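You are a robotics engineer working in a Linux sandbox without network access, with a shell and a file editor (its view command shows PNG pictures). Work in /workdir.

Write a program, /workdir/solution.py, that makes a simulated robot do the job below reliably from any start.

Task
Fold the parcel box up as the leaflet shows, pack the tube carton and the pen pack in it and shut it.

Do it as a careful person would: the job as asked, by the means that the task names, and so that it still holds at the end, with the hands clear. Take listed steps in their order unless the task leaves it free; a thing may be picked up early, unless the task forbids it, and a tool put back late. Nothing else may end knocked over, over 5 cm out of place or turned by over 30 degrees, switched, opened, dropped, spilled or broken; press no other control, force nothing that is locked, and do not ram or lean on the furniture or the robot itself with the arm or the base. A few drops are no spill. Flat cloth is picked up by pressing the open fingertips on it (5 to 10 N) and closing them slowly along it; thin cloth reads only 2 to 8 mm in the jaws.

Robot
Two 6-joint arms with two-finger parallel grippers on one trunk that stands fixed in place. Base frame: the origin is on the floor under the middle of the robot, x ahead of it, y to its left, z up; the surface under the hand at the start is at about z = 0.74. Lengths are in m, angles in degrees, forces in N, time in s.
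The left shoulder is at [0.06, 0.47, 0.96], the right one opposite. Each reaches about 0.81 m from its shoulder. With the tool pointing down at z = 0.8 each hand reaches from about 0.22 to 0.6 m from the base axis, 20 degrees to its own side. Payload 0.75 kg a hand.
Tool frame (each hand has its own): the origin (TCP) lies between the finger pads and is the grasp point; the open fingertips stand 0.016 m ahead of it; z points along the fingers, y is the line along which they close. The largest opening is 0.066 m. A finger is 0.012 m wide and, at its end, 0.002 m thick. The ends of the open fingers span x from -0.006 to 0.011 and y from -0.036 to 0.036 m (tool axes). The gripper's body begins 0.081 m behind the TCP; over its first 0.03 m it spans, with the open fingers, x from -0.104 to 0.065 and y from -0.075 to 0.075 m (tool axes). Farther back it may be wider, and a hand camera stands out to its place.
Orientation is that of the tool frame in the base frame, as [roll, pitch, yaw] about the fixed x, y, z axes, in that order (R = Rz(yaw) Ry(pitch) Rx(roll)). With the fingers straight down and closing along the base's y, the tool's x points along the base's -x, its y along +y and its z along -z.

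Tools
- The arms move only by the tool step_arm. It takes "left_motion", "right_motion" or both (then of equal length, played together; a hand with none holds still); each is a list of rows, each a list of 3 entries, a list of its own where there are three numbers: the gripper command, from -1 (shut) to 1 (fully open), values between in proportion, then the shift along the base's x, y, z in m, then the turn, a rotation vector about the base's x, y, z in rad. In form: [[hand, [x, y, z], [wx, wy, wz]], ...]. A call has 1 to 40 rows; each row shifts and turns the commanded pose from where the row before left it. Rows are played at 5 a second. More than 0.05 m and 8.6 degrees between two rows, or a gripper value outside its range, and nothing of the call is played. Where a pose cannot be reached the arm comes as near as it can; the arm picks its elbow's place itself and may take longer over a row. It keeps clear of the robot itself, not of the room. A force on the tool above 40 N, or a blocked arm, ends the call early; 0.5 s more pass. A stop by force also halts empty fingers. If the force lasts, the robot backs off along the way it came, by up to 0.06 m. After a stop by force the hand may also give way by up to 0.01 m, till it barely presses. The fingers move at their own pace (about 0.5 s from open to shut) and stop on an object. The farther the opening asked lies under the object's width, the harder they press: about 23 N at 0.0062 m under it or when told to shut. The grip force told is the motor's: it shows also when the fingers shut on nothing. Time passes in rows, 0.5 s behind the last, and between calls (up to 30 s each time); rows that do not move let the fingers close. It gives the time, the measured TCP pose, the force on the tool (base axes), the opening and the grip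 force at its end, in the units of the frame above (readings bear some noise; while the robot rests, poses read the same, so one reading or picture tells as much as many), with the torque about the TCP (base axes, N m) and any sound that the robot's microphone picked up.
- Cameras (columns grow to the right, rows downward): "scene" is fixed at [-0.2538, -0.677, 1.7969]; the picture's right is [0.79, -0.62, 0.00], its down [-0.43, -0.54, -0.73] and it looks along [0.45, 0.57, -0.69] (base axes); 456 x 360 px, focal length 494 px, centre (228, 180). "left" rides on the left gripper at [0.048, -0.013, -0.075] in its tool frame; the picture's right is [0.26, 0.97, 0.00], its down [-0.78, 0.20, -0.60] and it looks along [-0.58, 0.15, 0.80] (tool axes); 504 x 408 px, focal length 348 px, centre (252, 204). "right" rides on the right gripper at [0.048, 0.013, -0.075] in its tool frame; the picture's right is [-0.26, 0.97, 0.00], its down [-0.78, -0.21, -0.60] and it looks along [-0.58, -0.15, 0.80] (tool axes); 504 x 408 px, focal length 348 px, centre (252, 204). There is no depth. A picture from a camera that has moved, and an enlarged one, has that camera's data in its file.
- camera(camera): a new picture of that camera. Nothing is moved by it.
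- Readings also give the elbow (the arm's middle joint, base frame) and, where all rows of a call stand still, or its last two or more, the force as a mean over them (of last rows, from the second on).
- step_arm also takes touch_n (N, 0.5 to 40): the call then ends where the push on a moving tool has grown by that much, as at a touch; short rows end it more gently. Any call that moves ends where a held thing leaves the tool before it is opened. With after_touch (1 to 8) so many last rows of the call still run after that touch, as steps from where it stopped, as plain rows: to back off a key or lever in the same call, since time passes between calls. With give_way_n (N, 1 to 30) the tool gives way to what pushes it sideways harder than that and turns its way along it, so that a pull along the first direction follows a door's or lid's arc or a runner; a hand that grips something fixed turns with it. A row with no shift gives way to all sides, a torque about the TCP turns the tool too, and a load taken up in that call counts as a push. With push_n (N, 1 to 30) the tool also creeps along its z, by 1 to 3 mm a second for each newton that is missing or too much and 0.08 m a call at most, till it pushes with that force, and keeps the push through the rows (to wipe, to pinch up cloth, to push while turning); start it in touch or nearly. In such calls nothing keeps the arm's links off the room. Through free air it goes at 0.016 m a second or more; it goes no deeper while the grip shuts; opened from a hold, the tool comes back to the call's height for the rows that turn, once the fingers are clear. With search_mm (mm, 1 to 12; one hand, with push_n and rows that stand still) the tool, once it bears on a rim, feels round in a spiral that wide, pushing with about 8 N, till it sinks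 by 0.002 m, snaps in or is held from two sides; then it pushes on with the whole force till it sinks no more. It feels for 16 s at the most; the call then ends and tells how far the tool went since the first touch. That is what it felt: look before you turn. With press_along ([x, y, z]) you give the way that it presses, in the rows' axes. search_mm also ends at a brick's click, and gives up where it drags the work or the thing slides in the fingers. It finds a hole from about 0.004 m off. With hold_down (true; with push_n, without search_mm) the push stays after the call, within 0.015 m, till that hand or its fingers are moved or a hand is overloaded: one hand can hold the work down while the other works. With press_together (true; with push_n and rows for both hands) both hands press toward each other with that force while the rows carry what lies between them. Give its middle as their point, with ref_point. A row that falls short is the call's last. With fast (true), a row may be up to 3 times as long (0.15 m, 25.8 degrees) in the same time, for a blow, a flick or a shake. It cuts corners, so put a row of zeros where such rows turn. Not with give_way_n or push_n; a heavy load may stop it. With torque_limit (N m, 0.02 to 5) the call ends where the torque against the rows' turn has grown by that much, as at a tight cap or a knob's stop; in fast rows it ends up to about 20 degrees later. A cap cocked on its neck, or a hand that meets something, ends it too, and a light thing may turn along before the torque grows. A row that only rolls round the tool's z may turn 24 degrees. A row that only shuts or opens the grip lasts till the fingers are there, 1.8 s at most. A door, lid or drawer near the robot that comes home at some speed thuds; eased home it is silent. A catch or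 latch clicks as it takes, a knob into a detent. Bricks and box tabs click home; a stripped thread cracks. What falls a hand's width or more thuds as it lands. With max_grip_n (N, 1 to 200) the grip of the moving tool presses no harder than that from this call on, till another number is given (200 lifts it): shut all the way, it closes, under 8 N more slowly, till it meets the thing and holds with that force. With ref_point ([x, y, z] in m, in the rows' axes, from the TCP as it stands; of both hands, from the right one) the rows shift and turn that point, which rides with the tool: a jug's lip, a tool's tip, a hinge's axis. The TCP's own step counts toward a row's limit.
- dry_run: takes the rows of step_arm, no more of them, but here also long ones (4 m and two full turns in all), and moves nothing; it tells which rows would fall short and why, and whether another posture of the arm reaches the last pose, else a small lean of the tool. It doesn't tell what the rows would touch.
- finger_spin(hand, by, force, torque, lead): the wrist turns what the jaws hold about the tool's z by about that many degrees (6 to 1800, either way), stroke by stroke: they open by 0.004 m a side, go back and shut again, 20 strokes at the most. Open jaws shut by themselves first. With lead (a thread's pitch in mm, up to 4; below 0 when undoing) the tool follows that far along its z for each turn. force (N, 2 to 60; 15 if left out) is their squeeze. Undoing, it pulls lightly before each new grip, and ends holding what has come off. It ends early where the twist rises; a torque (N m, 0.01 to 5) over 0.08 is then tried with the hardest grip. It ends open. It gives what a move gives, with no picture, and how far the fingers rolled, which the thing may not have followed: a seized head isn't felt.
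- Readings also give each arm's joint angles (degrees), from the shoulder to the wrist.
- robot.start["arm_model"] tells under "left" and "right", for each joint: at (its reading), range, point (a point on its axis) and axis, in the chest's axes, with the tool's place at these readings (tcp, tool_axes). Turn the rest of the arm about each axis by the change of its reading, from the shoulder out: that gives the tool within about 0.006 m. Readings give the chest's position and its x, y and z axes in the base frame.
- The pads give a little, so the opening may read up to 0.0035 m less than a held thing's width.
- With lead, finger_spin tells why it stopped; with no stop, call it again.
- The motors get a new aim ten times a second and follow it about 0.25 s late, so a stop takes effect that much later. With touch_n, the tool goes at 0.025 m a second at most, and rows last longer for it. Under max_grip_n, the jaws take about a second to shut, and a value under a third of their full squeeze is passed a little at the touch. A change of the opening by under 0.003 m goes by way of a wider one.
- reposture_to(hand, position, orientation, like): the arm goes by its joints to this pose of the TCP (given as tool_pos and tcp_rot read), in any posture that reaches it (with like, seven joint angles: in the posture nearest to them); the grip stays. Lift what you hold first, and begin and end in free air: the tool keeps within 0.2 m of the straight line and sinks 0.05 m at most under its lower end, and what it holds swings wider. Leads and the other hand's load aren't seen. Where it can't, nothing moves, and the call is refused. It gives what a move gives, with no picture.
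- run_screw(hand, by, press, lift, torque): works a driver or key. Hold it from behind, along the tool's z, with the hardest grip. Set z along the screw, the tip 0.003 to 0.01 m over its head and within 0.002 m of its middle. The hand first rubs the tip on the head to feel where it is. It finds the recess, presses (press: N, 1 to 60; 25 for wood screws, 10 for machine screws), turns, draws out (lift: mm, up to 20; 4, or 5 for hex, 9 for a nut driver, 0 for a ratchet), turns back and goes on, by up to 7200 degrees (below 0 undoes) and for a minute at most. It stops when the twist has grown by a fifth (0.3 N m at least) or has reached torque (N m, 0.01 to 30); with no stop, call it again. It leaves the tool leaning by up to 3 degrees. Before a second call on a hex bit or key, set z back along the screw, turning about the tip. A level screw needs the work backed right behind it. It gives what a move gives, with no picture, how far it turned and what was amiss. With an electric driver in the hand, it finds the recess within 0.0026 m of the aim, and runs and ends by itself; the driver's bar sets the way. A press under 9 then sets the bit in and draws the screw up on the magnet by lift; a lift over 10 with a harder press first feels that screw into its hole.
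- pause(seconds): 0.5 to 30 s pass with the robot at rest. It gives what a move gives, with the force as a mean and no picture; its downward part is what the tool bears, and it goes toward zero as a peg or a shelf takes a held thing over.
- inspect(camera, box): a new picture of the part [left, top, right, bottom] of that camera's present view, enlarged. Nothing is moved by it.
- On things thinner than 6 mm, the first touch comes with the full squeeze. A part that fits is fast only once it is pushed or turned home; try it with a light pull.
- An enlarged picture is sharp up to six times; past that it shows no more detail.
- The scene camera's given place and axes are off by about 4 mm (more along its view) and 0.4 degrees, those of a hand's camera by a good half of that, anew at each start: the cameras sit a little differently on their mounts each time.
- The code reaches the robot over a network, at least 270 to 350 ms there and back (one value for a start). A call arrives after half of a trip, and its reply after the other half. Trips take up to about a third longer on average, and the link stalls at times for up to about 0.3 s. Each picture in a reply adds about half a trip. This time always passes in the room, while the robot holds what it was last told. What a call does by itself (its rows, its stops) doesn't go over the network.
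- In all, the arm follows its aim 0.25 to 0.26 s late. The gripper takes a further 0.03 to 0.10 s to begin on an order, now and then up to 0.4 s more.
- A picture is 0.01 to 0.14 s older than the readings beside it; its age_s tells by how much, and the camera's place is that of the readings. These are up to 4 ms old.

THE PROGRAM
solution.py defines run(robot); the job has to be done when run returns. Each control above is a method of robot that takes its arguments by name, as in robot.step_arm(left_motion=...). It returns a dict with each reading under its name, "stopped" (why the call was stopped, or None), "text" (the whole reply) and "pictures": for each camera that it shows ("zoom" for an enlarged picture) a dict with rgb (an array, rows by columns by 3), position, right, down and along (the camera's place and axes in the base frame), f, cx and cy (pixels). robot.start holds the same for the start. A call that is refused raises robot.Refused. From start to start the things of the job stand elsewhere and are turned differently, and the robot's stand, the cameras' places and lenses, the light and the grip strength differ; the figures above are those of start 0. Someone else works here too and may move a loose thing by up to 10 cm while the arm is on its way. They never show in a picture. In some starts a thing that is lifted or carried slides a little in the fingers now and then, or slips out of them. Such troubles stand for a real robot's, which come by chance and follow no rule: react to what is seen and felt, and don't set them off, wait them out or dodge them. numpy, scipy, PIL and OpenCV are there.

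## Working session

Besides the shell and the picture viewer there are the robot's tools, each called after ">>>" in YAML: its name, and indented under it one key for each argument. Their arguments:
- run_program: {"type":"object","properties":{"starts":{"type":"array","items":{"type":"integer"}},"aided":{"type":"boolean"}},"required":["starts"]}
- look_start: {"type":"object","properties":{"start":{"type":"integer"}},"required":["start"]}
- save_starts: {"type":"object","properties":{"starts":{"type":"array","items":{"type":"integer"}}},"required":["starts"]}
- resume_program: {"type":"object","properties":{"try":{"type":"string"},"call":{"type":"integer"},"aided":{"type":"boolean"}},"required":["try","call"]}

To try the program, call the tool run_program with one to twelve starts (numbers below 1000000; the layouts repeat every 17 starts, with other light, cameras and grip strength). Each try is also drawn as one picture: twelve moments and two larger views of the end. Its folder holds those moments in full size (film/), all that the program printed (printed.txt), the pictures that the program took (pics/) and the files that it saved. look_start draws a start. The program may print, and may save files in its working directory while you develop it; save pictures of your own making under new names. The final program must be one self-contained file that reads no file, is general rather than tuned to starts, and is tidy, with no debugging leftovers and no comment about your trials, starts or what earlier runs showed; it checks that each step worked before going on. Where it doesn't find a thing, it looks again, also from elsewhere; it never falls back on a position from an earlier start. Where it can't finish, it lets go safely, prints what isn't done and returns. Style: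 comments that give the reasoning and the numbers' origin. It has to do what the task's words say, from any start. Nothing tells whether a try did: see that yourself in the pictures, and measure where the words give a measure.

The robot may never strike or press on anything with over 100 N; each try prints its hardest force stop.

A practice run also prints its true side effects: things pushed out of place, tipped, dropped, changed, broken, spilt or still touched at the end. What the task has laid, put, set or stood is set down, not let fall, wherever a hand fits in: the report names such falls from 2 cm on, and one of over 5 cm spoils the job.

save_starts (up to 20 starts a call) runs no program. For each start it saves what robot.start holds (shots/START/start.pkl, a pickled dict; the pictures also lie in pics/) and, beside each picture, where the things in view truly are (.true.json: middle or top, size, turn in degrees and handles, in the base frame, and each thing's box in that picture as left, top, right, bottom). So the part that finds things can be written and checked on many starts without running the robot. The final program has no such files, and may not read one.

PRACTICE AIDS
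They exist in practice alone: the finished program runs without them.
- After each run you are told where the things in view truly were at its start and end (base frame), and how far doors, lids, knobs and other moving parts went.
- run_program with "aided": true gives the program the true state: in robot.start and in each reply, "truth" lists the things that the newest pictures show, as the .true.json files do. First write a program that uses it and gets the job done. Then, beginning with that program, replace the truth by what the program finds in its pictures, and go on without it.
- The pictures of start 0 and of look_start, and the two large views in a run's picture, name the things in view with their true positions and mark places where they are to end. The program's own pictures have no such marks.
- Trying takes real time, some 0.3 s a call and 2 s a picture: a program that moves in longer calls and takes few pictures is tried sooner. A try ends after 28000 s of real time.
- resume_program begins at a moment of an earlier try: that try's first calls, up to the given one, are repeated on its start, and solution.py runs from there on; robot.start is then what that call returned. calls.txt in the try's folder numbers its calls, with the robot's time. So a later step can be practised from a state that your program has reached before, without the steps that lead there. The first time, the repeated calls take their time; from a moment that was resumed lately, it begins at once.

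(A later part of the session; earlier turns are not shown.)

```bash
cd /workdir; cat src/job.py; cat src/x1.py; cat src/dev.py; cat mk2.sh
```

```text
# ---------------------------------------------------------------------------
# The job
# ---------------------------------------------------------------------------

GRASP = 0.005       # height of the fingertips above a pack's underside
ASIDE = 0.385       # the blank and the low leaning hands need the table up to this |y|
# From where the box is looked at: the hands' lean and the side of their cameras,
# then the (u, v) at which the front hand and the lid's hand look.
STATIONS = (((0, 15), (0, 1), (0, 80), (0, -160)), ((0, 25), (-1, 0), (-10, 60), (-10, -170)))


class Job(Folder):
    """The steps of the job, each checked by a look and tried again if need be."""

    def __init__(self, rig):
        super().__init__(rig)
        self.eyes, self.packs, self.views = Eyes(rig), packs(), []

    def let_go(self):
        """Stop pushing, loosen the jaws and draw both hands back the way their fingers point."""
        for arm in sorted(self.rig.arms.values(), key=lambda arm: np.linalg.norm(arm.push)):
            opening = min(arm.width + 0.012, WIDEST) if arm.width > 0.001 else 0
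            with contextlib.suppress(Trouble):
                self.rig.move({arm: [Way(arm.tip(), arm.R, push=NO_PUSH), *opened(opening)]}, 0.01)
                self.rig.move({arm: Way(arm.reachable(arm.tip() - 0.06 * arm.R[:, 2], arm.aim_R))}, 0.01)

    @contextlib.contextmanager
    def attempt(self):
        """A move that goes wrong ends with the hands clear; the look after it tells what is left to do."""
        try:
            yield
        except Trouble as trouble:
            self.tell(f"TROUBLE {trouble}", *self.rig.arms.values())
            self.let_go()

    def viewpoints(self):
        """New pictures of the box, from one pair of places after another."""
        for lean, camera, *aims in STATIONS:
            with self.attempt():
                self.rig.travel({arm: self.eyes.vantage(arm, self.box.at(*aim, 20), lean, camera, 0.35)
                                 for arm, aim in zip((self.hand(1), self.hand(-1)), aims)}, 0.2, within=1)
            yield self.eyes.views()
        yield self.eyes.survey(0.35, 0.16)

    def look(self, least=None, chains=None):
        """Find the box anew, and tell whether its panels have the `least` angles.

        One pair of pictures will do if it leaves no doubt that they have.
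        """
        least, views = least or {}, []
        for count, more in enumerate(self.viewpoints()):
            views = views[-2:] + more
            fit = self.eyes.locate(views, self.box, chains or [(name,) for name in least])
            done = all(fit.box.angle[name] - (0 if count else 2 * fit.doubts[name]) >= angle for name, angle in least.items())
            self.seen(fit, least)  # dev
            if fit.share >= SURE and (done or count):
                break
        if fit.share < 0.6:
            raise Trouble("the box is not in sight")
        self.box, self.views = fit.box, views
        return done

    def bring(self, x, y, slack=1.0):
        """Move the box till it lies square to the robot at (x, y), with y mirrored as the work is."""
        goal = np.array([x, y * self.box.flip, math.pi / 2 * self.box.flip])
        for _ in range(3):
            if (np.abs(self.box.place - goal) < slack * np.array([0.008, 0.01, 0.08])).all():
                return
            with self.attempt():
                (self.slide if self.box.angle["front"] > 80 else self.drag)(goal)
            self.look()

    def fold(self, place, move, least, chains=None):
        """Make a move with the box at `place`, till a look shows the `least` angles."""
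        for slack in 1, 0.6, 0.6:
            self.bring(*place, slack)
            with self.attempt():
                move()
            if self.look(least, chains):
                return
        raise Trouble(", ".join(f"the {name} is at {self.box.angle[name]:.0f} degrees" for name in least))

    # The packs.

    def seek(self, pack):
        """Look all over the table for a pack that is not where it was."""
        for x, y in (0.3, 0.4), (0.3, 0.16), (0.42, 0.45), (0.42, 0.25):
            if pack.find(self.eyes.survey(x, y), (0.42, 0), (0.24, 0.62)):
                self.park()
                return
        raise Trouble(f"the {pack.name} is not in sight")

    def over(self, arm, pack, height, back=0.0):
        """The jaws across a pack, with the camera on the shoulder's side, where the wrist can turn it."""
        along = np.array([math.cos(pack.yaw), math.sin(pack.yaw), 0])
        along *= np.sign(along[:2] @ (SHOULDER[arm.name][:2] - pack.centre))
        return Way(np.r_[pack.centre, TABLE + height] + back * along, tool_axes(-UP, along), WIDEST)

    def headroom(self, arm):
        """How high a hand has to carry a pack to the box: the lid's hand passes over the lid."""
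        panels = ["front"] if arm is self.hand(1) else PANELS
        return Body.of(self.box, panels).edges[..., 2].max() - TABLE + 0.028

    def in_box(self, pack):
        return self.box.angle["front"] > 80 and (np.abs(self.box.local(np.r_[pack.centre, TABLE])[:2]) < 85).all()

    def glance(self, arm, pack):
        """Look at a pack under the hand. Tells whether it is in sight, and whether it lies as expected."""
        centre, yaw = pack.centre, pack.yaw
        found = pack.find(self.eyes.views(arm), centre, (0.04, 0.04), self.in_box(pack))
        self.spotted(pack, centre)  # dev
        return found, found and np.linalg.norm(pack.centre - centre) < 0.012 and abs(math.sin(pack.yaw - yaw)) < sin(12)

    def spot(self, pack):
        """Look at a pack from close by, till it lies where it is expected. Gives the arm that is over it."""
        for _ in range(4):
            arm = self.hand(1 if self.box.local(np.r_[pack.centre, TABLE])[1] > -15 else -1)
            self.rig.travel({arm: self.over(arm, pack, 0.085, 0.03)}, max(self.headroom(arm), 0.085), within=0.004)
            found, in_place = self.glance(arm, pack)
            if in_place:
                return arm
            if not found:
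                self.seek(pack)
        raise Trouble(f"the {pack.name} does not lie still")

    def lower(self, arm, z):
        """Lower the fingertips to the height z, or till they or their load rest on something. Gives what is left."""
        start = arm.aimed_tip()
        for height in np.linspace(start[2], z, math.ceil(abs(start[2] - z) / 0.009) + 1)[1:]:
            self.rig.move({arm: Way(np.r_[start[:2], height], rows=2)})
            if arm.tip()[2] - height > 0.004:
                break
        return arm.tip()[2] - z

    def pick(self, pack):
        """Grip a pack across its width. Gives the arm."""
        for _ in range(2):
            arm = self.spot(pack)
            way = self.over(arm, pack, 0.032)
            if self.in_box(pack):
                way.opening = pack.size[1] + 0.009      # there is little room beside it
            self.rig.travel({arm: way}, 0.032)
            if all(self.glance(arm, pack)):     # it may have been moved while the hand came down
                break
        if self.lower(arm, TABLE + GRASP) < 0.008:
            self.rig.move({arm: [*SHUT, Way(rows=1)]})
            self.tell(f"picked {pack.name}", arm)
            if abs(arm.width - pack.size[1]) < 0.005:
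                return arm
        raise Trouble(f"the {pack.name} is not in the jaws")

    def carry(self, arm, pack, point, R, height):
        """Set the held pack down at `point`; if something is in the way, back where it was."""
        rig, home = self.rig, Way(arm.aimed_tip() + 0.015 * UP, arm.aim_R)
        try:
            rig.travel({arm: Way(np.r_[point[:2], TABLE + min(height, 0.062)], R)}, height, within=0.002)
            # A pack that has slipped out leaves the jaws shut. One may come to lie on the other, but not on a wall.
            blocked = arm.width > pack.size[1] - 0.006 and self.lower(arm, point[2] + GRASP) > 0.024
        except Trouble:
            blocked = True
        self.tell(f"carried {pack.name} {blocked}", arm)
        if blocked:
            rig.travel({arm: home}, height, within=0.003)
            self.lower(arm, TABLE + GRASP)
        rig.move({arm: [Way(arm.tip()), *opened(min(pack.size[1] + 0.006, WIDEST)), Way(rows=1), Way(arm.tip() + 0.06 * UP)]}, 0.012)
        pack.centre, pack.yaw = arm.tip()[:2], math.atan2(arm.R[1, 0], arm.R[0, 0])

    def set_aside(self, pack):
        """Lay a pack out of the way of the folding and clear of the blank, unless it is."""
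        for _ in range(5):
            if np.abs(pack.corners()[:, 1]).min() > ASIDE - 0.005:
                return
            side = np.sign(pack.centre[1] - self.box.at(0, -70, 0)[1])
            y = max((side * Body.of(self.box).edges[..., 1]).max() + 0.01, ASIDE + 0.005) + pack.size[1] / 2
            with self.attempt():
                self.carry(self.pick(pack), pack, np.array([0.39, side * y, TABLE]), DOWN, 0.02)
            self.spot(pack)
        raise Trouble(f"the {pack.name} lies in the way")

    def pack(self, pack, place):
        """Lay a pack across the box: at the back if the lid's hand brings it, else at the front."""
        half = 500 * pack.size[1]
        for _ in range(4):
            self.bring(*place)
            with self.attempt():
                self.park()
                arm = self.pick(pack)
                v = 46.5 - half if arm is self.hand(1) else half - 61
                self.carry(arm, pack, self.box.at(0, v, CARD), self.box.hand(0, 0), self.headroom(arm))
            self.look()
            if pack.find(self.views, self.box.place[:2], (0.09, 0.09), in_box=True):
                # The wings and the flap come down along the walls and need 10 mm there.
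                u, v, _ = self.box.local(pack.corners()).T
                self.tell(f"in box {pack.score:.2f} {u} {v}")
                if np.abs(u).max() < 79 and -74 < v.min() and v.max() < 64:
                    return
        raise Trouble(f"the {pack.name} does not lie in the box")

    # The steps, in their order.

    def prepare(self):
        self.box, views = self.eyes.start_up()
        for pack in self.packs:
            if not pack.find(views, (0.42, 0), (0.24, 0.62)):
                self.seek(pack)
        self.park()
        for pack in self.packs:
            self.set_aside(pack)
        self.look()

    def place(self, x, y, on_table):
        """A place for the box, moved out if need be so that its middle is `on_table` from the table's edge."""
        return max(x, self.eyes.edge + on_table), y

    def raise_side(self, s):
        # Work on the near side needs room from the robot's platform; work on the far side has to be in reach.
        place = self.place(0.405, 0.06, 0.13) if s < 0 else self.place(0.36, 0.06, 0.07)
        side, front_ear, back_ear = (f"{SIDE_NAME[s]} {part}" for part in ("side", "front ear", "back ear"))
        self.fold(place, lambda: self.fold_side(s), {side: 77}, [(side, front_ear), (front_ear,), (back_ear,)])

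    def turn_ears(self, end):
        ears = [f"{side} {'front' if end > 0 else 'back'} ear" for side in ("near", "far")]
        self.fold(self.place(0.36, 0.028, 0.07), lambda: self.fold_ears(end, [ear for ear in ears if self.box.angle[ear] < 58]),
                  dict.fromkeys(ears, 58))

    def roll_front(self):
        place, clicks = self.place(0.36, 0.028, 0.07), self.rig.clicks
        self.fold(place, self.curl_front, {"top": 38})
        # A wall that is not locked springs back to about 50 degrees.
        self.fold(place, self.lock_front, {"front": 83}, [("front", "top", "inner")])
        # Each tab clicks as it goes home. The last few tenths of a millimetre need more force.
        for force in 14, 22, 28:
            with self.attempt():
                self.seat_tabs(force)
            if self.rig.clicks >= clicks + 2:
                break

    def fold_lid(self):
        # Moved toward the front hand, the box leaves the lid's hand room to lean.
        near, far = self.place(0.405, 0.16, 0.1), self.place(0.36, 0.16, 0.07)
        self.fold(near, self.bend_back, {"back": 4})
        self.fold(near, lambda: self.fold_wing(-1), {"near wing": 84})
        self.fold(far, lambda: self.fold_wing(1), {"far wing": 84})
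        self.fold(far, self.fold_flap, {"flap": 57})
        self.fold(self.middle(), self.raise_back, {"back": 28}, [("back", "lid")])

    def middle(self):
        """Where both hands reach into the box."""
        return self.place(0.39, 0.04, 0.11)

    def pack_both(self):
        for pack in sorted(self.packs, key=lambda pack: pack.centre[1] * self.box.flip):
            self.pack(pack, self.middle())

    def close(self):
        # A lid that is not held by its flap springs back to about 50 degrees.
        self.fold(self.middle(), self.shut, {"back": 80, "lid": 84}, [("back", "lid"), ("flap",)])

    def steps(self):
        return [("finding the things", self.prepare),
                ("raising the near side", lambda: self.raise_side(-1)),
                ("raising the far side", lambda: self.raise_side(1)),
                ("turning in the front ears", lambda: self.turn_ears(1)),
                ("turning in the back ears", lambda: self.turn_ears(-1)),
                ("locking the front wall", self.roll_front),
                ("folding the back wall, the wings and the flap", self.fold_lid),
                ("packing", self.pack_both),
                ("shutting the lid", self.close)]


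def run(robot):
    job = Job(Rig(robot))
    steps = job.steps()
    try:
        while steps:
            steps[0][1]()
            del steps[0]
    except (Trouble, robot.Refused) as trouble:
        print(f"Stopped: {trouble}. Not done: {'; '.join(name for name, _ in steps)}.")
        job.let_go()
    with job.attempt():
        job.park()

class DevJob(Job):
    shift=None
    def tell(s,tag,*a): tell(s,tag,*a)
    def true(s): 
        t=truth_box({'truth':list(KNOWN.values())},s.box.copy()); t.place[2]=(t.place[2]+np.pi)%(2*np.pi)-np.pi; return t
    def seen(s,fit,least):
        rig=s.rig; t=s.true(); b=fit.box
        LOG.append(dict(call='look',tag=s.stage,truth=None,guess=(s.box.place.copy(),dict(s.box.angle)),true=(t.place.copy(),dict(t.angle)),fit=(b.place.copy(),dict(b.angle)),edge=s.eyes.edge,cal={n:(a.offsets,a.mount,a.grey) for n,a in rig.arms.items()}))
        bad={SH_[n]:round(b.angle[n]) for n in b.angle if n in least or (abs(b.angle[n]-t.angle[n])>7 and n not in('top','inner'))}
        print(f"== {rig.robot.n} t={rig.reply['time']:.0f} {s.stage}:",state(t),'moved',(b.place-s.box.place)*[1e3,1e3,57.3],'err',(b.place-t.place)*[1e3,1e3,57.3],f"sh {fit.share:.2f}",bad)
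    def spotted(s,pack,centre):
        t=KNOWN.get(pack.name,{}); print(s.rig.robot.n,'glance',pack.name,f"{pack.score:.2f}",(pack.centre-centre)*1e3,'true',t.get('centre'),t.get('yaw'),'err',(pack.centre-t.get('centre',[0,0])[:2])*1e3)
    def viewpoints(s):
        s.rig.robot.tag=s.stage
        yield from super().viewpoints()
    def look(s,*a,**k):
        try: return super().look(*a,**k)
        finally: s.rig.robot.tag=''
def run(robot):
    spy=Spy(robot); rig=Rig(spy); spy.rig=rig; J=DevJob(rig); end='ALL DONE'
    try:
        for name,step in J.steps():
            J.stage=name; step()
            if name=='finding the things': print('edge',J.eyes.edge)
    except Exception as e: print(traceback.format_exc()); end=f'FAILED in {name}: {e}'
    try:
        J.let_go() if end!='ALL DONE' else 0
        J.park(); rig.pause(10); rig.picture('scene'); print('END',state(J.true()))
    except Exception: print(traceback.format_exc())
    save(); builtins.print(end,'|',NOTES[-1][-200:])
import pickle,builtins,traceback
NOTES=[]
def print(*a): NOTES.append(' '.join(map(str,a)))
np.set_printoptions(precision=1,suppress=True,linewidth=200)
HIDE=set(); LOG=[]; KNOWN={}
SH_={'near side':'NS','far side':'FS','near front ear':'NFE','far front ear':'FFE','near back ear':'NBE','far back ear':'FBE','front':'FW','top':'WT','inner':'IW','back':'BW','lid':'LID','near wing':'NW','far wing':'FaW','flap':'FL'}
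def truth_box(reply,box=None):
    T={t['name']:t for t in reply.get('truth') or []}
    if 'parcel box' in T:
        t=T['parcel box']; place=[*t['centre'][:2],math.radians(t['yaw']-90)]
        if box is None: box=Box(*place)
        box.place=np.array(place)
    far,near=('left','right') if box.flip>0 else ('right','left')
    M={'front wall':'front','wall top':'top','inner wall':'inner','back wall':'back','lid':'lid','lid flap':'flap'}
    for a,b in((far,'far'),(near,'near')): M.update({a+' side':b+' side',a+' front ear':b+' front ear',a+' back ear':b+' back ear',a+' lid wing':b+' wing'})
    for k,n in M.items():
        if 'parcel box '+k in T: box.angle[n]=T['parcel box '+k]['now']
    return box
def state(box): return ' '.join(f"{SH_[n]}={a:.0f}" for n,a in box.angle.items() if not abs(a)<=1.5 and SH_[n] not in HIDE)+f" @{box.place[0]:.3f},{box.place[1]:.3f},{math.degrees(box.place[2]):.0f}"
class Spy:
    def __init__(s,robot): s.robot=robot; s.start=robot.start; s.Refused=robot.Refused; s.last=robot.start; s.n=0; s.tag=''; s.rig=None
    def __getattr__(s,k):
        f=getattr(s.robot,k)
        def g(**kw):
            r=f(**kw); s.n+=1
            if 'time' in r and 'left_tool_pos' in r: s.last=r
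            e=dict(call=k,n=s.n,tag=s.tag,read={a:b for a,b in s.last.items() if a not in('pictures','truth')},truth=r.get('truth'),text=r['text'][:600])
            if getattr(s,'rig',None): e['cmd']={a.name:(a.sent_p.copy(),a.sent_R.copy(),a.drag.copy(),a.push.copy()) for a in s.rig.arms.values()}
            if k in('camera','inspect'): e.update(cam=kw['camera'],pic=list(r['pictures'].values())[0])
            if 'click' in r['text'] or 'thud' in r['text'] or 'crack' in r['text']:
                i=max(r['text'].find(w) for w in('click','thud','crack')); print('SOUND',s.n,r['text'][max(0,i-40):i+40].replace('\n',' '))
            if r.get('stopped'): print('STOPPED',s.n,r['stopped'][:90])
            for t in r.get('truth') or []: KNOWN[t['name']]=t
            LOG.append(e); return r
        return g
def save(): pickle.dump(LOG,open('log.pkl','wb')); open('notes.txt','w').write('\n'.join(NOTES)+'\n')
def tell(job,tag,*arms):
    if getattr(job,'quiet',0): return
    b=job.box.copy(); b.angle={n:(np.nan if a>1.5 else 0) for n,a in b.angle.items()}; b=truth_box(job.rig.reply,b)
    print(job.rig.robot.n,tag,state(b),*[f"{a.name[0]} {b.local(a.tip())} F{a.force@b.axes} w{a.width*1e3:.1f}" for a in arms])

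#!/bin/bash
cd /workdir/src; cat $(for f in "$@"; do echo $f.py; done) > ../solution.py; cd ..; python3 -m py_compile solution.py
```

```bash
cd /workdir; cat src/box.py; cat src/calib.py
```

```text
# ---------------------------------------------------------------------------
# The box
# ---------------------------------------------------------------------------

# The blank as measured in the cameras' pictures, in mm, in its own frame: the
# origin is on the table under the middle of the base, v points to the front
# wall and u to the side wall that is farther from the robot. Each panel has its
# parent, a point on its crease, the way it sticks out, and its outline.
CARD = 2.6


def _both(half):
    return half + [(-u, v) for u, v in reversed(half)]


PANELS = {
    "base": (None, None, None, _both([(91.3, 81.3), (91.3, -81.3)])),
    "front": ("base", (0, 81.3), (0, 1), _both([(92.8, 126.6), (92.8, 87), (91.3, 81.3)])),
    "top": ("front", (0, 126.6), (0, 1), _both([(88.7, 133.3), (88.7, 126.6)])),
    "inner": ("top", (0, 133.3), (0, 1), _both([(32, 176.5), (34, 179.4), (66, 179.4), (68, 176.5),
                                                (86, 176.5), (88.7, 133.3)])),
    "back": ("base", (0, -81.3), (0, -1), _both([(91.2, -81.3), (91.2, -127.5)])),
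    "lid": ("back", (0, -127.5), (0, -1), _both([(86.8, -127.5), (86.8, -279.5)])),
    "flap": ("lid", (0, -279.5), (0, -1), _both([(82.7, -279.5), (70.8, -317.1)])),
}
SIDE_NAME = {1: "far", -1: "near"}
for _s, _name in SIDE_NAME.items():
    for _part, _parent, _crease, _out, _outline in (
            ("side", "base", (91.3, 0), (1, 0), [(91.3, 78.5), (136.6, 78.5), (136.6, -79), (91.3, -79)]),
            ("front ear", _name + " side", (0, 78.5), (0, 1),
             [(94.5, 136.9), (124.5, 136.9), (134.7, 117), (134.7, 78.5), (94.5, 78.5)]),
            ("back ear", _name + " side", (0, -79), (0, -1),
             [(94.4, -79), (134.7, -79), (134.7, -111.2), (124.6, -131.2), (94.4, -131.2)]),
            ("wing", "lid", (86.8, 0), (1, 0),
             [(86.8, -133.5), (93.5, -135), (101.5, -140.5), (109, -148), (116.5, -159.5),
              (124.1, -174.5), (124.1, -259.7), (86.8, -273.8)])):
        PANELS[f"{_name} {_part}"] = (_parent, (_s * _crease[0], _crease[1]), (_s * _out[0], _out[1]),
                                      [(_s * u, v) for u, v in _outline][::_s])


class Box:
    """Where the blank lies and how far each crease is folded, in degrees."""

    def __init__(self, x, y, heading):
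        self.place = np.array([x, y, heading], float)   # heading: direction of v, in rad
        self.angle = {name: 0.0 for name in PANELS}

    def copy(self):
        other = Box(*self.place)
        other.angle = dict(self.angle)
        return other

    @property
    def flip(self):
        """1 if the front wall points to the robot's left, else -1; the work is then mirrored."""
        return 1 if math.sin(self.place[2]) > 0 else -1

    @property
    def axes(self):
        c, s = math.cos(self.place[2]), math.sin(self.place[2])
        return np.array([[s * self.flip, c, 0], [-c * self.flip, s, 0], [0, 0, 1]])

    def at(self, u, v, z):
        return np.r_[self.place[:2], TABLE] + self.axes @ [u, v, z] / 1000

    def along(self, u, v, z):
        return self.axes @ np.array([u, v, z], float)

    def local(self, point):
        return (point - np.r_[self.place[:2], TABLE]) @ self.axes * 1000

    def hand(self, lean_u, lean_v, camera=(-1, 0)):
        """Fingers down, the hand leaning toward +u and +v by so many degrees, its camera toward (u, v)."""
        up = self.along(math.tan(math.radians(lean_u)), math.tan(math.radians(lean_v)), 1)
        return tool_axes(-up, self.along(*camera, 0))

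    def frame(self, name):
        """(R, t): a point X of the flat blank is now at R X + t, in the box's frame."""
        parent, crease, out, _ = PANELS[name]
        if parent is None:
            return np.eye(3), np.zeros(3)
        R0, t0 = self.frame(parent)
        pivot = np.array([*crease, CARD / 2])
        a = math.radians(self.angle[name])
        R = rot_x(a * out[1]) if out[1] else rot_y(-a * out[0])
        return R0 @ R, R0 @ (pivot - R @ pivot) + t0

    def on(self, name, u, v, z=CARD / 2):
        """Where a point of the flat blank is now, in the base frame."""
        R, t = self.frame(name)
        return self.at(*(R @ [u, v, z] + t))

    def arc(self, name, angle, radius, along, gap=0.0):
        """A point `gap` mm off a panel's outer face, were the panel folded to `angle`.

        It lies `radius` from the crease, and at the flat blank's u or v = `along` on it.
        """
        parent, crease, out, _ = PANELS[name]
        R, t = self.frame(parent)
        pivot = np.array([along, crease[1], CARD / 2] if out[1] else [crease[0], along, CARD / 2])
        point = pivot + radius * (np.array([*out, 0]) * cos(angle) + UP * sin(angle))
        return self.at(*(R @ point + t)) - self.normal(name, angle) * (CARD / 2 + gap) / 1000

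    def normal(self, name, angle):
        """The way to push a panel that stands at `angle` to fold it farther."""
        parent, _, out, _ = PANELS[name]
        return self.axes @ self.frame(parent)[0] @ (UP * cos(angle) - np.array([*out, 0]) * sin(angle))



# The last 22 mm of a finger as the hand cameras show it: its outline in the tool's x and -z,
# and how far its inner and its outer face lie from the pad's plane there, in mm.
FINGER = Slab([(-1.55, -16), (8.15, -16), (14.15, 14), (-12.1, 14)], ([0, 0, 3, 3], [2.45, 2.45, 15.9, 15.9]), 0.7)
FINGER.edges = FINGER.edges[:, FINGER.edges[0, :, 0, 1] < 6]
FINGER.cut = FINGER.cut[:FINGER.edges.shape[1]]
OPEN_FINGERS = Body([(FINGER, np.array([[1, 0, 0], [0, 0, s], [0, -1, 0]]) / 1000, np.array([0, s * WIDEST / 2, 0])) for s in (1, -1)])
OFFSET_SPREAD = np.radians([0.8, 0.5, 0.5, 1.5, 1.5, 3])     # how far the joints read wrong
SURE = 0.85         # the share of a model's outline that lies on edges when the model is right


class Eyes:
    """The hand cameras, and how the arms that carry them read wrong."""

    def __init__(self, rig):
        self.rig, self.sightings, self.mounts = rig, [], {}
        self.edge = 0.0     # x of the table's near edge

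    def views(self, *arms):
        return [View(arm, self.rig.picture(arm.name), self.edge) for arm in arms or self.rig.arms.values()]

    def vantage(self, arm, aim, lean, camera, distance):
        """A waypoint from which the camera has `aim` in the free upper part of its picture.

        `lean` (degrees) and `camera` are given ahead and toward the arm's own side.
        """
        own = np.array([1, np.sign(SHOULDER[arm.name][1]), 1])
        R = tool_axes(-own * np.r_[np.tan(np.radians(lean)), 1], own * np.r_[camera, 0])
        ray = R @ arm.camera_R @ unit([0, -0.33, 1])
        return Way(arm.reachable(aim - ray * distance + R @ ([0, 0, TIP] - arm.camera_p), R), R, WIDEST)

    def check_mount(self, arm, views):
        """How the camera sits on its mount, from where the open fingers are in its pictures."""
        views = [view for view in views if view.arm is arm]
        spread = np.array([0.0015, 0.0015, 0.0027] + [0.0026] * 3)

        def model(x):
            return OPEN_FINGERS, [(arm.camera_p + arm.camera_R @ x[:3], arm.camera_R @ turn(x[3:]))] * len(views)

        fit = Fit(views, [(0.9 - view.light) / 0.55 for view in views], model, spread, (20, 20, 14, 10, 5, 3))
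        # The finger's shape is good to 0.3 mm, however many pictures show it.
        doubt = np.linalg.inv(fit.information + np.diag(spread ** -2)) + np.diag([0.0003 ** 2] * 3 + [0] * 3)
        self.mounts[arm] = fit.x, np.linalg.cholesky(np.linalg.inv(doubt)).T
        arm.mount = fit.x

    def sight(self, view, box, spread):
        """Where a camera stood relative to the flat blank, from the blank's outline in its picture."""
        (p, R), body = view.pose(), Body.of(box)
        fit = Fit([view], [view.tint], lambda x: (body, [(p + x[:3], turn(x[3:]) @ R)]),
                  np.repeat(spread, 3), (30, 30, 20, 20, 12, 8, 5, 3, 3))
        # The play in the joints leaves about 0.4 mm and 0.1 degrees that no offset explains.
        doubt = np.linalg.inv(fit.information + np.eye(6)) + np.diag(np.repeat([0.0004, 0.002], 3) ** 2)
        fit.view, fit.box, fit.pose = view, box.copy(), (p + fit.x[:3], turn(fit.x[3:]) @ R)
        fit.weight = np.linalg.cholesky(np.linalg.inv(doubt)).T
        return fit

    def calibrate(self, box):
        """Solve for the arms' errors and the blank's place that explain all sightings best."""
        arms = list(self.rig.arms.values())

        def misses(x):
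            out = [(x[24:] - box.place) / 0.1]
            for arm, errors in zip(arms, x[:24].reshape(2, 12)):
                mount, weight = self.mounts[arm]
                out += [errors[:6] / OFFSET_SPREAD, weight @ (errors[6:] - mount)]
            for fit in self.sightings:
                p, R = fit.view.pose(x[12 * arms.index(fit.view.arm):][:12])
                back = rot_z(fit.box.place[2] - x[26])
                p = back @ (p - np.r_[x[24:26], 0]) + np.r_[fit.box.place[:2], 0]
                out.append(fit.weight @ np.r_[p - fit.pose[0], turn_vector(back @ R @ fit.pose[1].T)])
            return np.concatenate(out)

        start = np.concatenate([np.r_[arm.offsets, arm.mount] for arm in arms] + [box.place])
        result = least_squares(misses, start, loss="soft_l1", f_scale=2, x_scale=0.01)
        for arm, errors in zip(arms, result.x[:24].reshape(2, 12)):
            arm.correct(errors[:6], errors[6:])
        box.place = result.x[24:]
        return np.linalg.norm(result.fun[27:].reshape(-1, 6), axis=1)

    def find_blank(self, views):
        """The flat blank, from survey pictures. Its two ends are much alike, so both ways round are tried."""
        places = search(views, Box(0, 0, 1), grid(np.arange(0.2, 0.6, 0.02), np.arange(-0.36, 0.37, 0.02), np.radians(np.arange(-175, 180, 10))))
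        tries = []
        for place in places[0], places[np.cos(places[:, 2] - places[0, 2]) < 0][0]:
            steps = np.linspace(-0.03, 0.03, 9)
            box = Box(*search(views, Box(*place), place + grid(steps, steps, 8 * steps))[0])
            fits = [fit for fit in (self.sight(view, box, (0.02, 0.06)) for view in views) if fit.matched > 40 and fit.share > 0.7]
            tries.append((sum(fit.matched for fit in fits), box, fits))
        _, box, self.sightings = max(tries, key=lambda each: each[0])
        return box

    def survey(self, x, y, *arms):
        """Pictures from high up of the table round (x, y) on the left and (x, -y) on the right."""
        arms = arms or self.rig.arms.values()
        self.rig.travel({arm: self.vantage(arm, np.array([x, math.copysign(y, SHOULDER[arm.name][1]), TABLE]), (15, 0), (-1, 0), 0.42)
                         for arm in arms}, 0.2, within=1)
        return self.views(*arms)

    def find_edge(self, views):
        """The table's near edge: the farthest line that runs all across the pictures."""
        xs = np.arange(0.12, 0.36, 0.0025)
        strength = lines_across(views, xs, np.arange(-0.45, 0.45, 0.005))
        self.edge = xs[strength > 0.3].max(initial=0.17) - 0.005

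    def overview(self):
        """Find the flat blank from high up. Gives it and the pictures."""
        views = []
        for x, ys in (0.3, (0.4, 0.16)), (0.4, (0.3, 0.14)):
            for y in ys:
                views += self.survey(x, y)
            for arm in self.rig.arms.values():
                arm.grey = table_grey([view for view in views if view.arm is arm])
            for view in views:
                view.develop(self.edge)
            self.find_edge(views)
            for view in views:
                view.develop(self.edge)
            box = self.find_blank(views)
            if self.sightings:
                return box, views
        raise Trouble("the flat blank is not in sight")

    def start_up(self):
        """Find the blank and calibrate both arms on it. Gives the blank and the survey's pictures."""
        arms = self.rig.arms.values()
        for _ in range(3):
            box, views = self.overview()
            for arm in arms:
                self.check_mount(arm, views)
            misses = self.calibrate(box)
            # Leans and rolls like those of the work, so that each joint's offset shows.
            for lean, camera, distance, reach in (((20, 10), (-1, 0), 0.24, 190), ((0, 0), (0, 1), 0.2, 160), ((-20, 0), (0, 1), 0.2, 160),
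                                                  ((0, 45), (0, 1), 0.33, 160), ((20, 30), (1, 1), 0.33, 160),
                                                  ((0, 45), (0, -1), 0.26, 160), ((0, 45), (-1, 0), 0.22, 200)):
                plans = {}
                for arm in arms:
                    aim = box.at(0, np.sign(SHOULDER[arm.name][1]) * box.flip * reach - 65, 0)
                    way = self.vantage(arm, aim, lean, camera, distance)
                    way.point[0] = np.clip(way.point[0], 0.27, 0.47)    # between the robot's platform and the leaflet
                    if inverse(arm.name, way.point - TIP * way.R[:, 2], way.R) is not None:
                        plans[arm] = way
                if plans:
                    self.rig.travel(plans, 0.1, within=1)
                    fits = [self.sight(view, box, (0.008, 0.025)) for view in self.views(*plans)]
                    self.sightings += [fit for fit in fits if fit.matched > 25 and fit.share > 0.7]
                    misses = self.calibrate(box)
            print("calibration", len(misses), np.round(misses, 1), [np.degrees(arm.offsets).round(1) for arm in arms])  # dev
            # Sightings that are missing or disagree mean that the blank was moved meanwhile.
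            if len(misses) >= 13 and misses.max() < 4:
                return box, views
            for arm in arms:
                arm.correct(np.zeros(6), arm.mount)
        raise Trouble("the arms could not be calibrated on the blank")

    def fit_box(self, views, box, chains):
        """Fit the box's place and its angles to the pictures.

        `chains` are the panels, each group hinged one to the next, that have just been
        folded. A fold that failed is too far off for its edges to be matched, so these
        are first tried at all angles for where they cover the most card.
        """
        poses, tints = [view.pose() for view in views], [view.tint for view in views]

        def refine(box, spreads):
            def moved(x):
                other = box.copy()
                other.place = box.place + x[:3]
                other.angle.update({name: box.angle[name] + change for name, change in zip(spreads, x[3:])})
                return other

            fit = Fit(views, tints, lambda x: (Body.of(moved(x)), poses), np.r_[0.008, 0.008, 0.04, list(spreads.values())])
            fit.box, fit.doubts = moved(fit.x), dict(zip(spreads, fit.doubt[3:]))
            return fit

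        def score(box, panels):
            """How much card the box covers, and how well the cut edges of these panels show."""
            faces = list(Body.of(box).faces())
            total = sum((view.outline(faces, pose) * view.vote).sum() for view, pose in zip(views, poses))
            if panels:
                body = Body.of(box, panels)
                edges = body.edges[:, body.cut, 0].mean(0)
                total += 30 * sum(np.nansum(sample(contrast, view.project(edges, pose)))
                                  for view, pose, contrast in zip(views, poses, contrasts))
            return total

        meant = refine(box, {}).box
        # The tabs' slots would pass for the edges of ears.
        slots = [np.array([meant.at(s * u, v, CARD) for u, v in ((27, 66), (74, 66), (74, 83), (27, 83))]) for s in (-1, 1)]
        contrasts = [view.contrast * (1 - view.outline(slots, pose)) for view, pose in zip(views, poses)]
        scanned, folded = meant.copy(), sum(chains, ())
        for chain in chains:
            def scan(steps, panels):
                def tried(angles):
                    scanned.angle.update(zip(chain, angles))
                    return score(scanned, panels)

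                tried(max(itertools.product(*steps), key=tried))

            if len(chain) == 1:
                scan([np.arange(-20, 111, 4)], chain)
            else:
                # The first steps are too coarse for the cut edges to tell.
                coarse, fine = (15, np.arange(-16, 17, 4)) if len(chain) == 2 else (30, np.arange(-10, 11, 10))
                scan([np.arange(0, 91, coarse)] * len(chain), ())
                scan([scanned.angle[name] + fine for name in chain], chain)
        spreads = {name: 8 if name in folded else 3 for name, angle in box.angle.items() if abs(angle) > 1 or name in folded}
        fits = [refine(start, spreads) for start in ([meant, scanned] if chains else [meant])]
        return max(fits, key=lambda fit: score(fit.box, folded) + 15 * fit.matched + 100 * (fit is fits[0]))

    def locate(self, views, box, chains, reach=0.13):
        """The best fit of the box to the pictures: where it was, or else anywhere within `reach` and 40 degrees."""
        fit = self.fit_box(views, box, chains)
        if fit.share < SURE:
            moved, steps = box.copy(), np.arange(-reach, reach + 0.001, 0.01)
            moved.place = search(views, box, box.place + grid(steps, steps, np.radians(np.arange(-40, 41, 5))))[0]
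            fit = max(fit, self.fit_box(views, moved, chains), key=lambda fit: fit.matched)
        return fit
```

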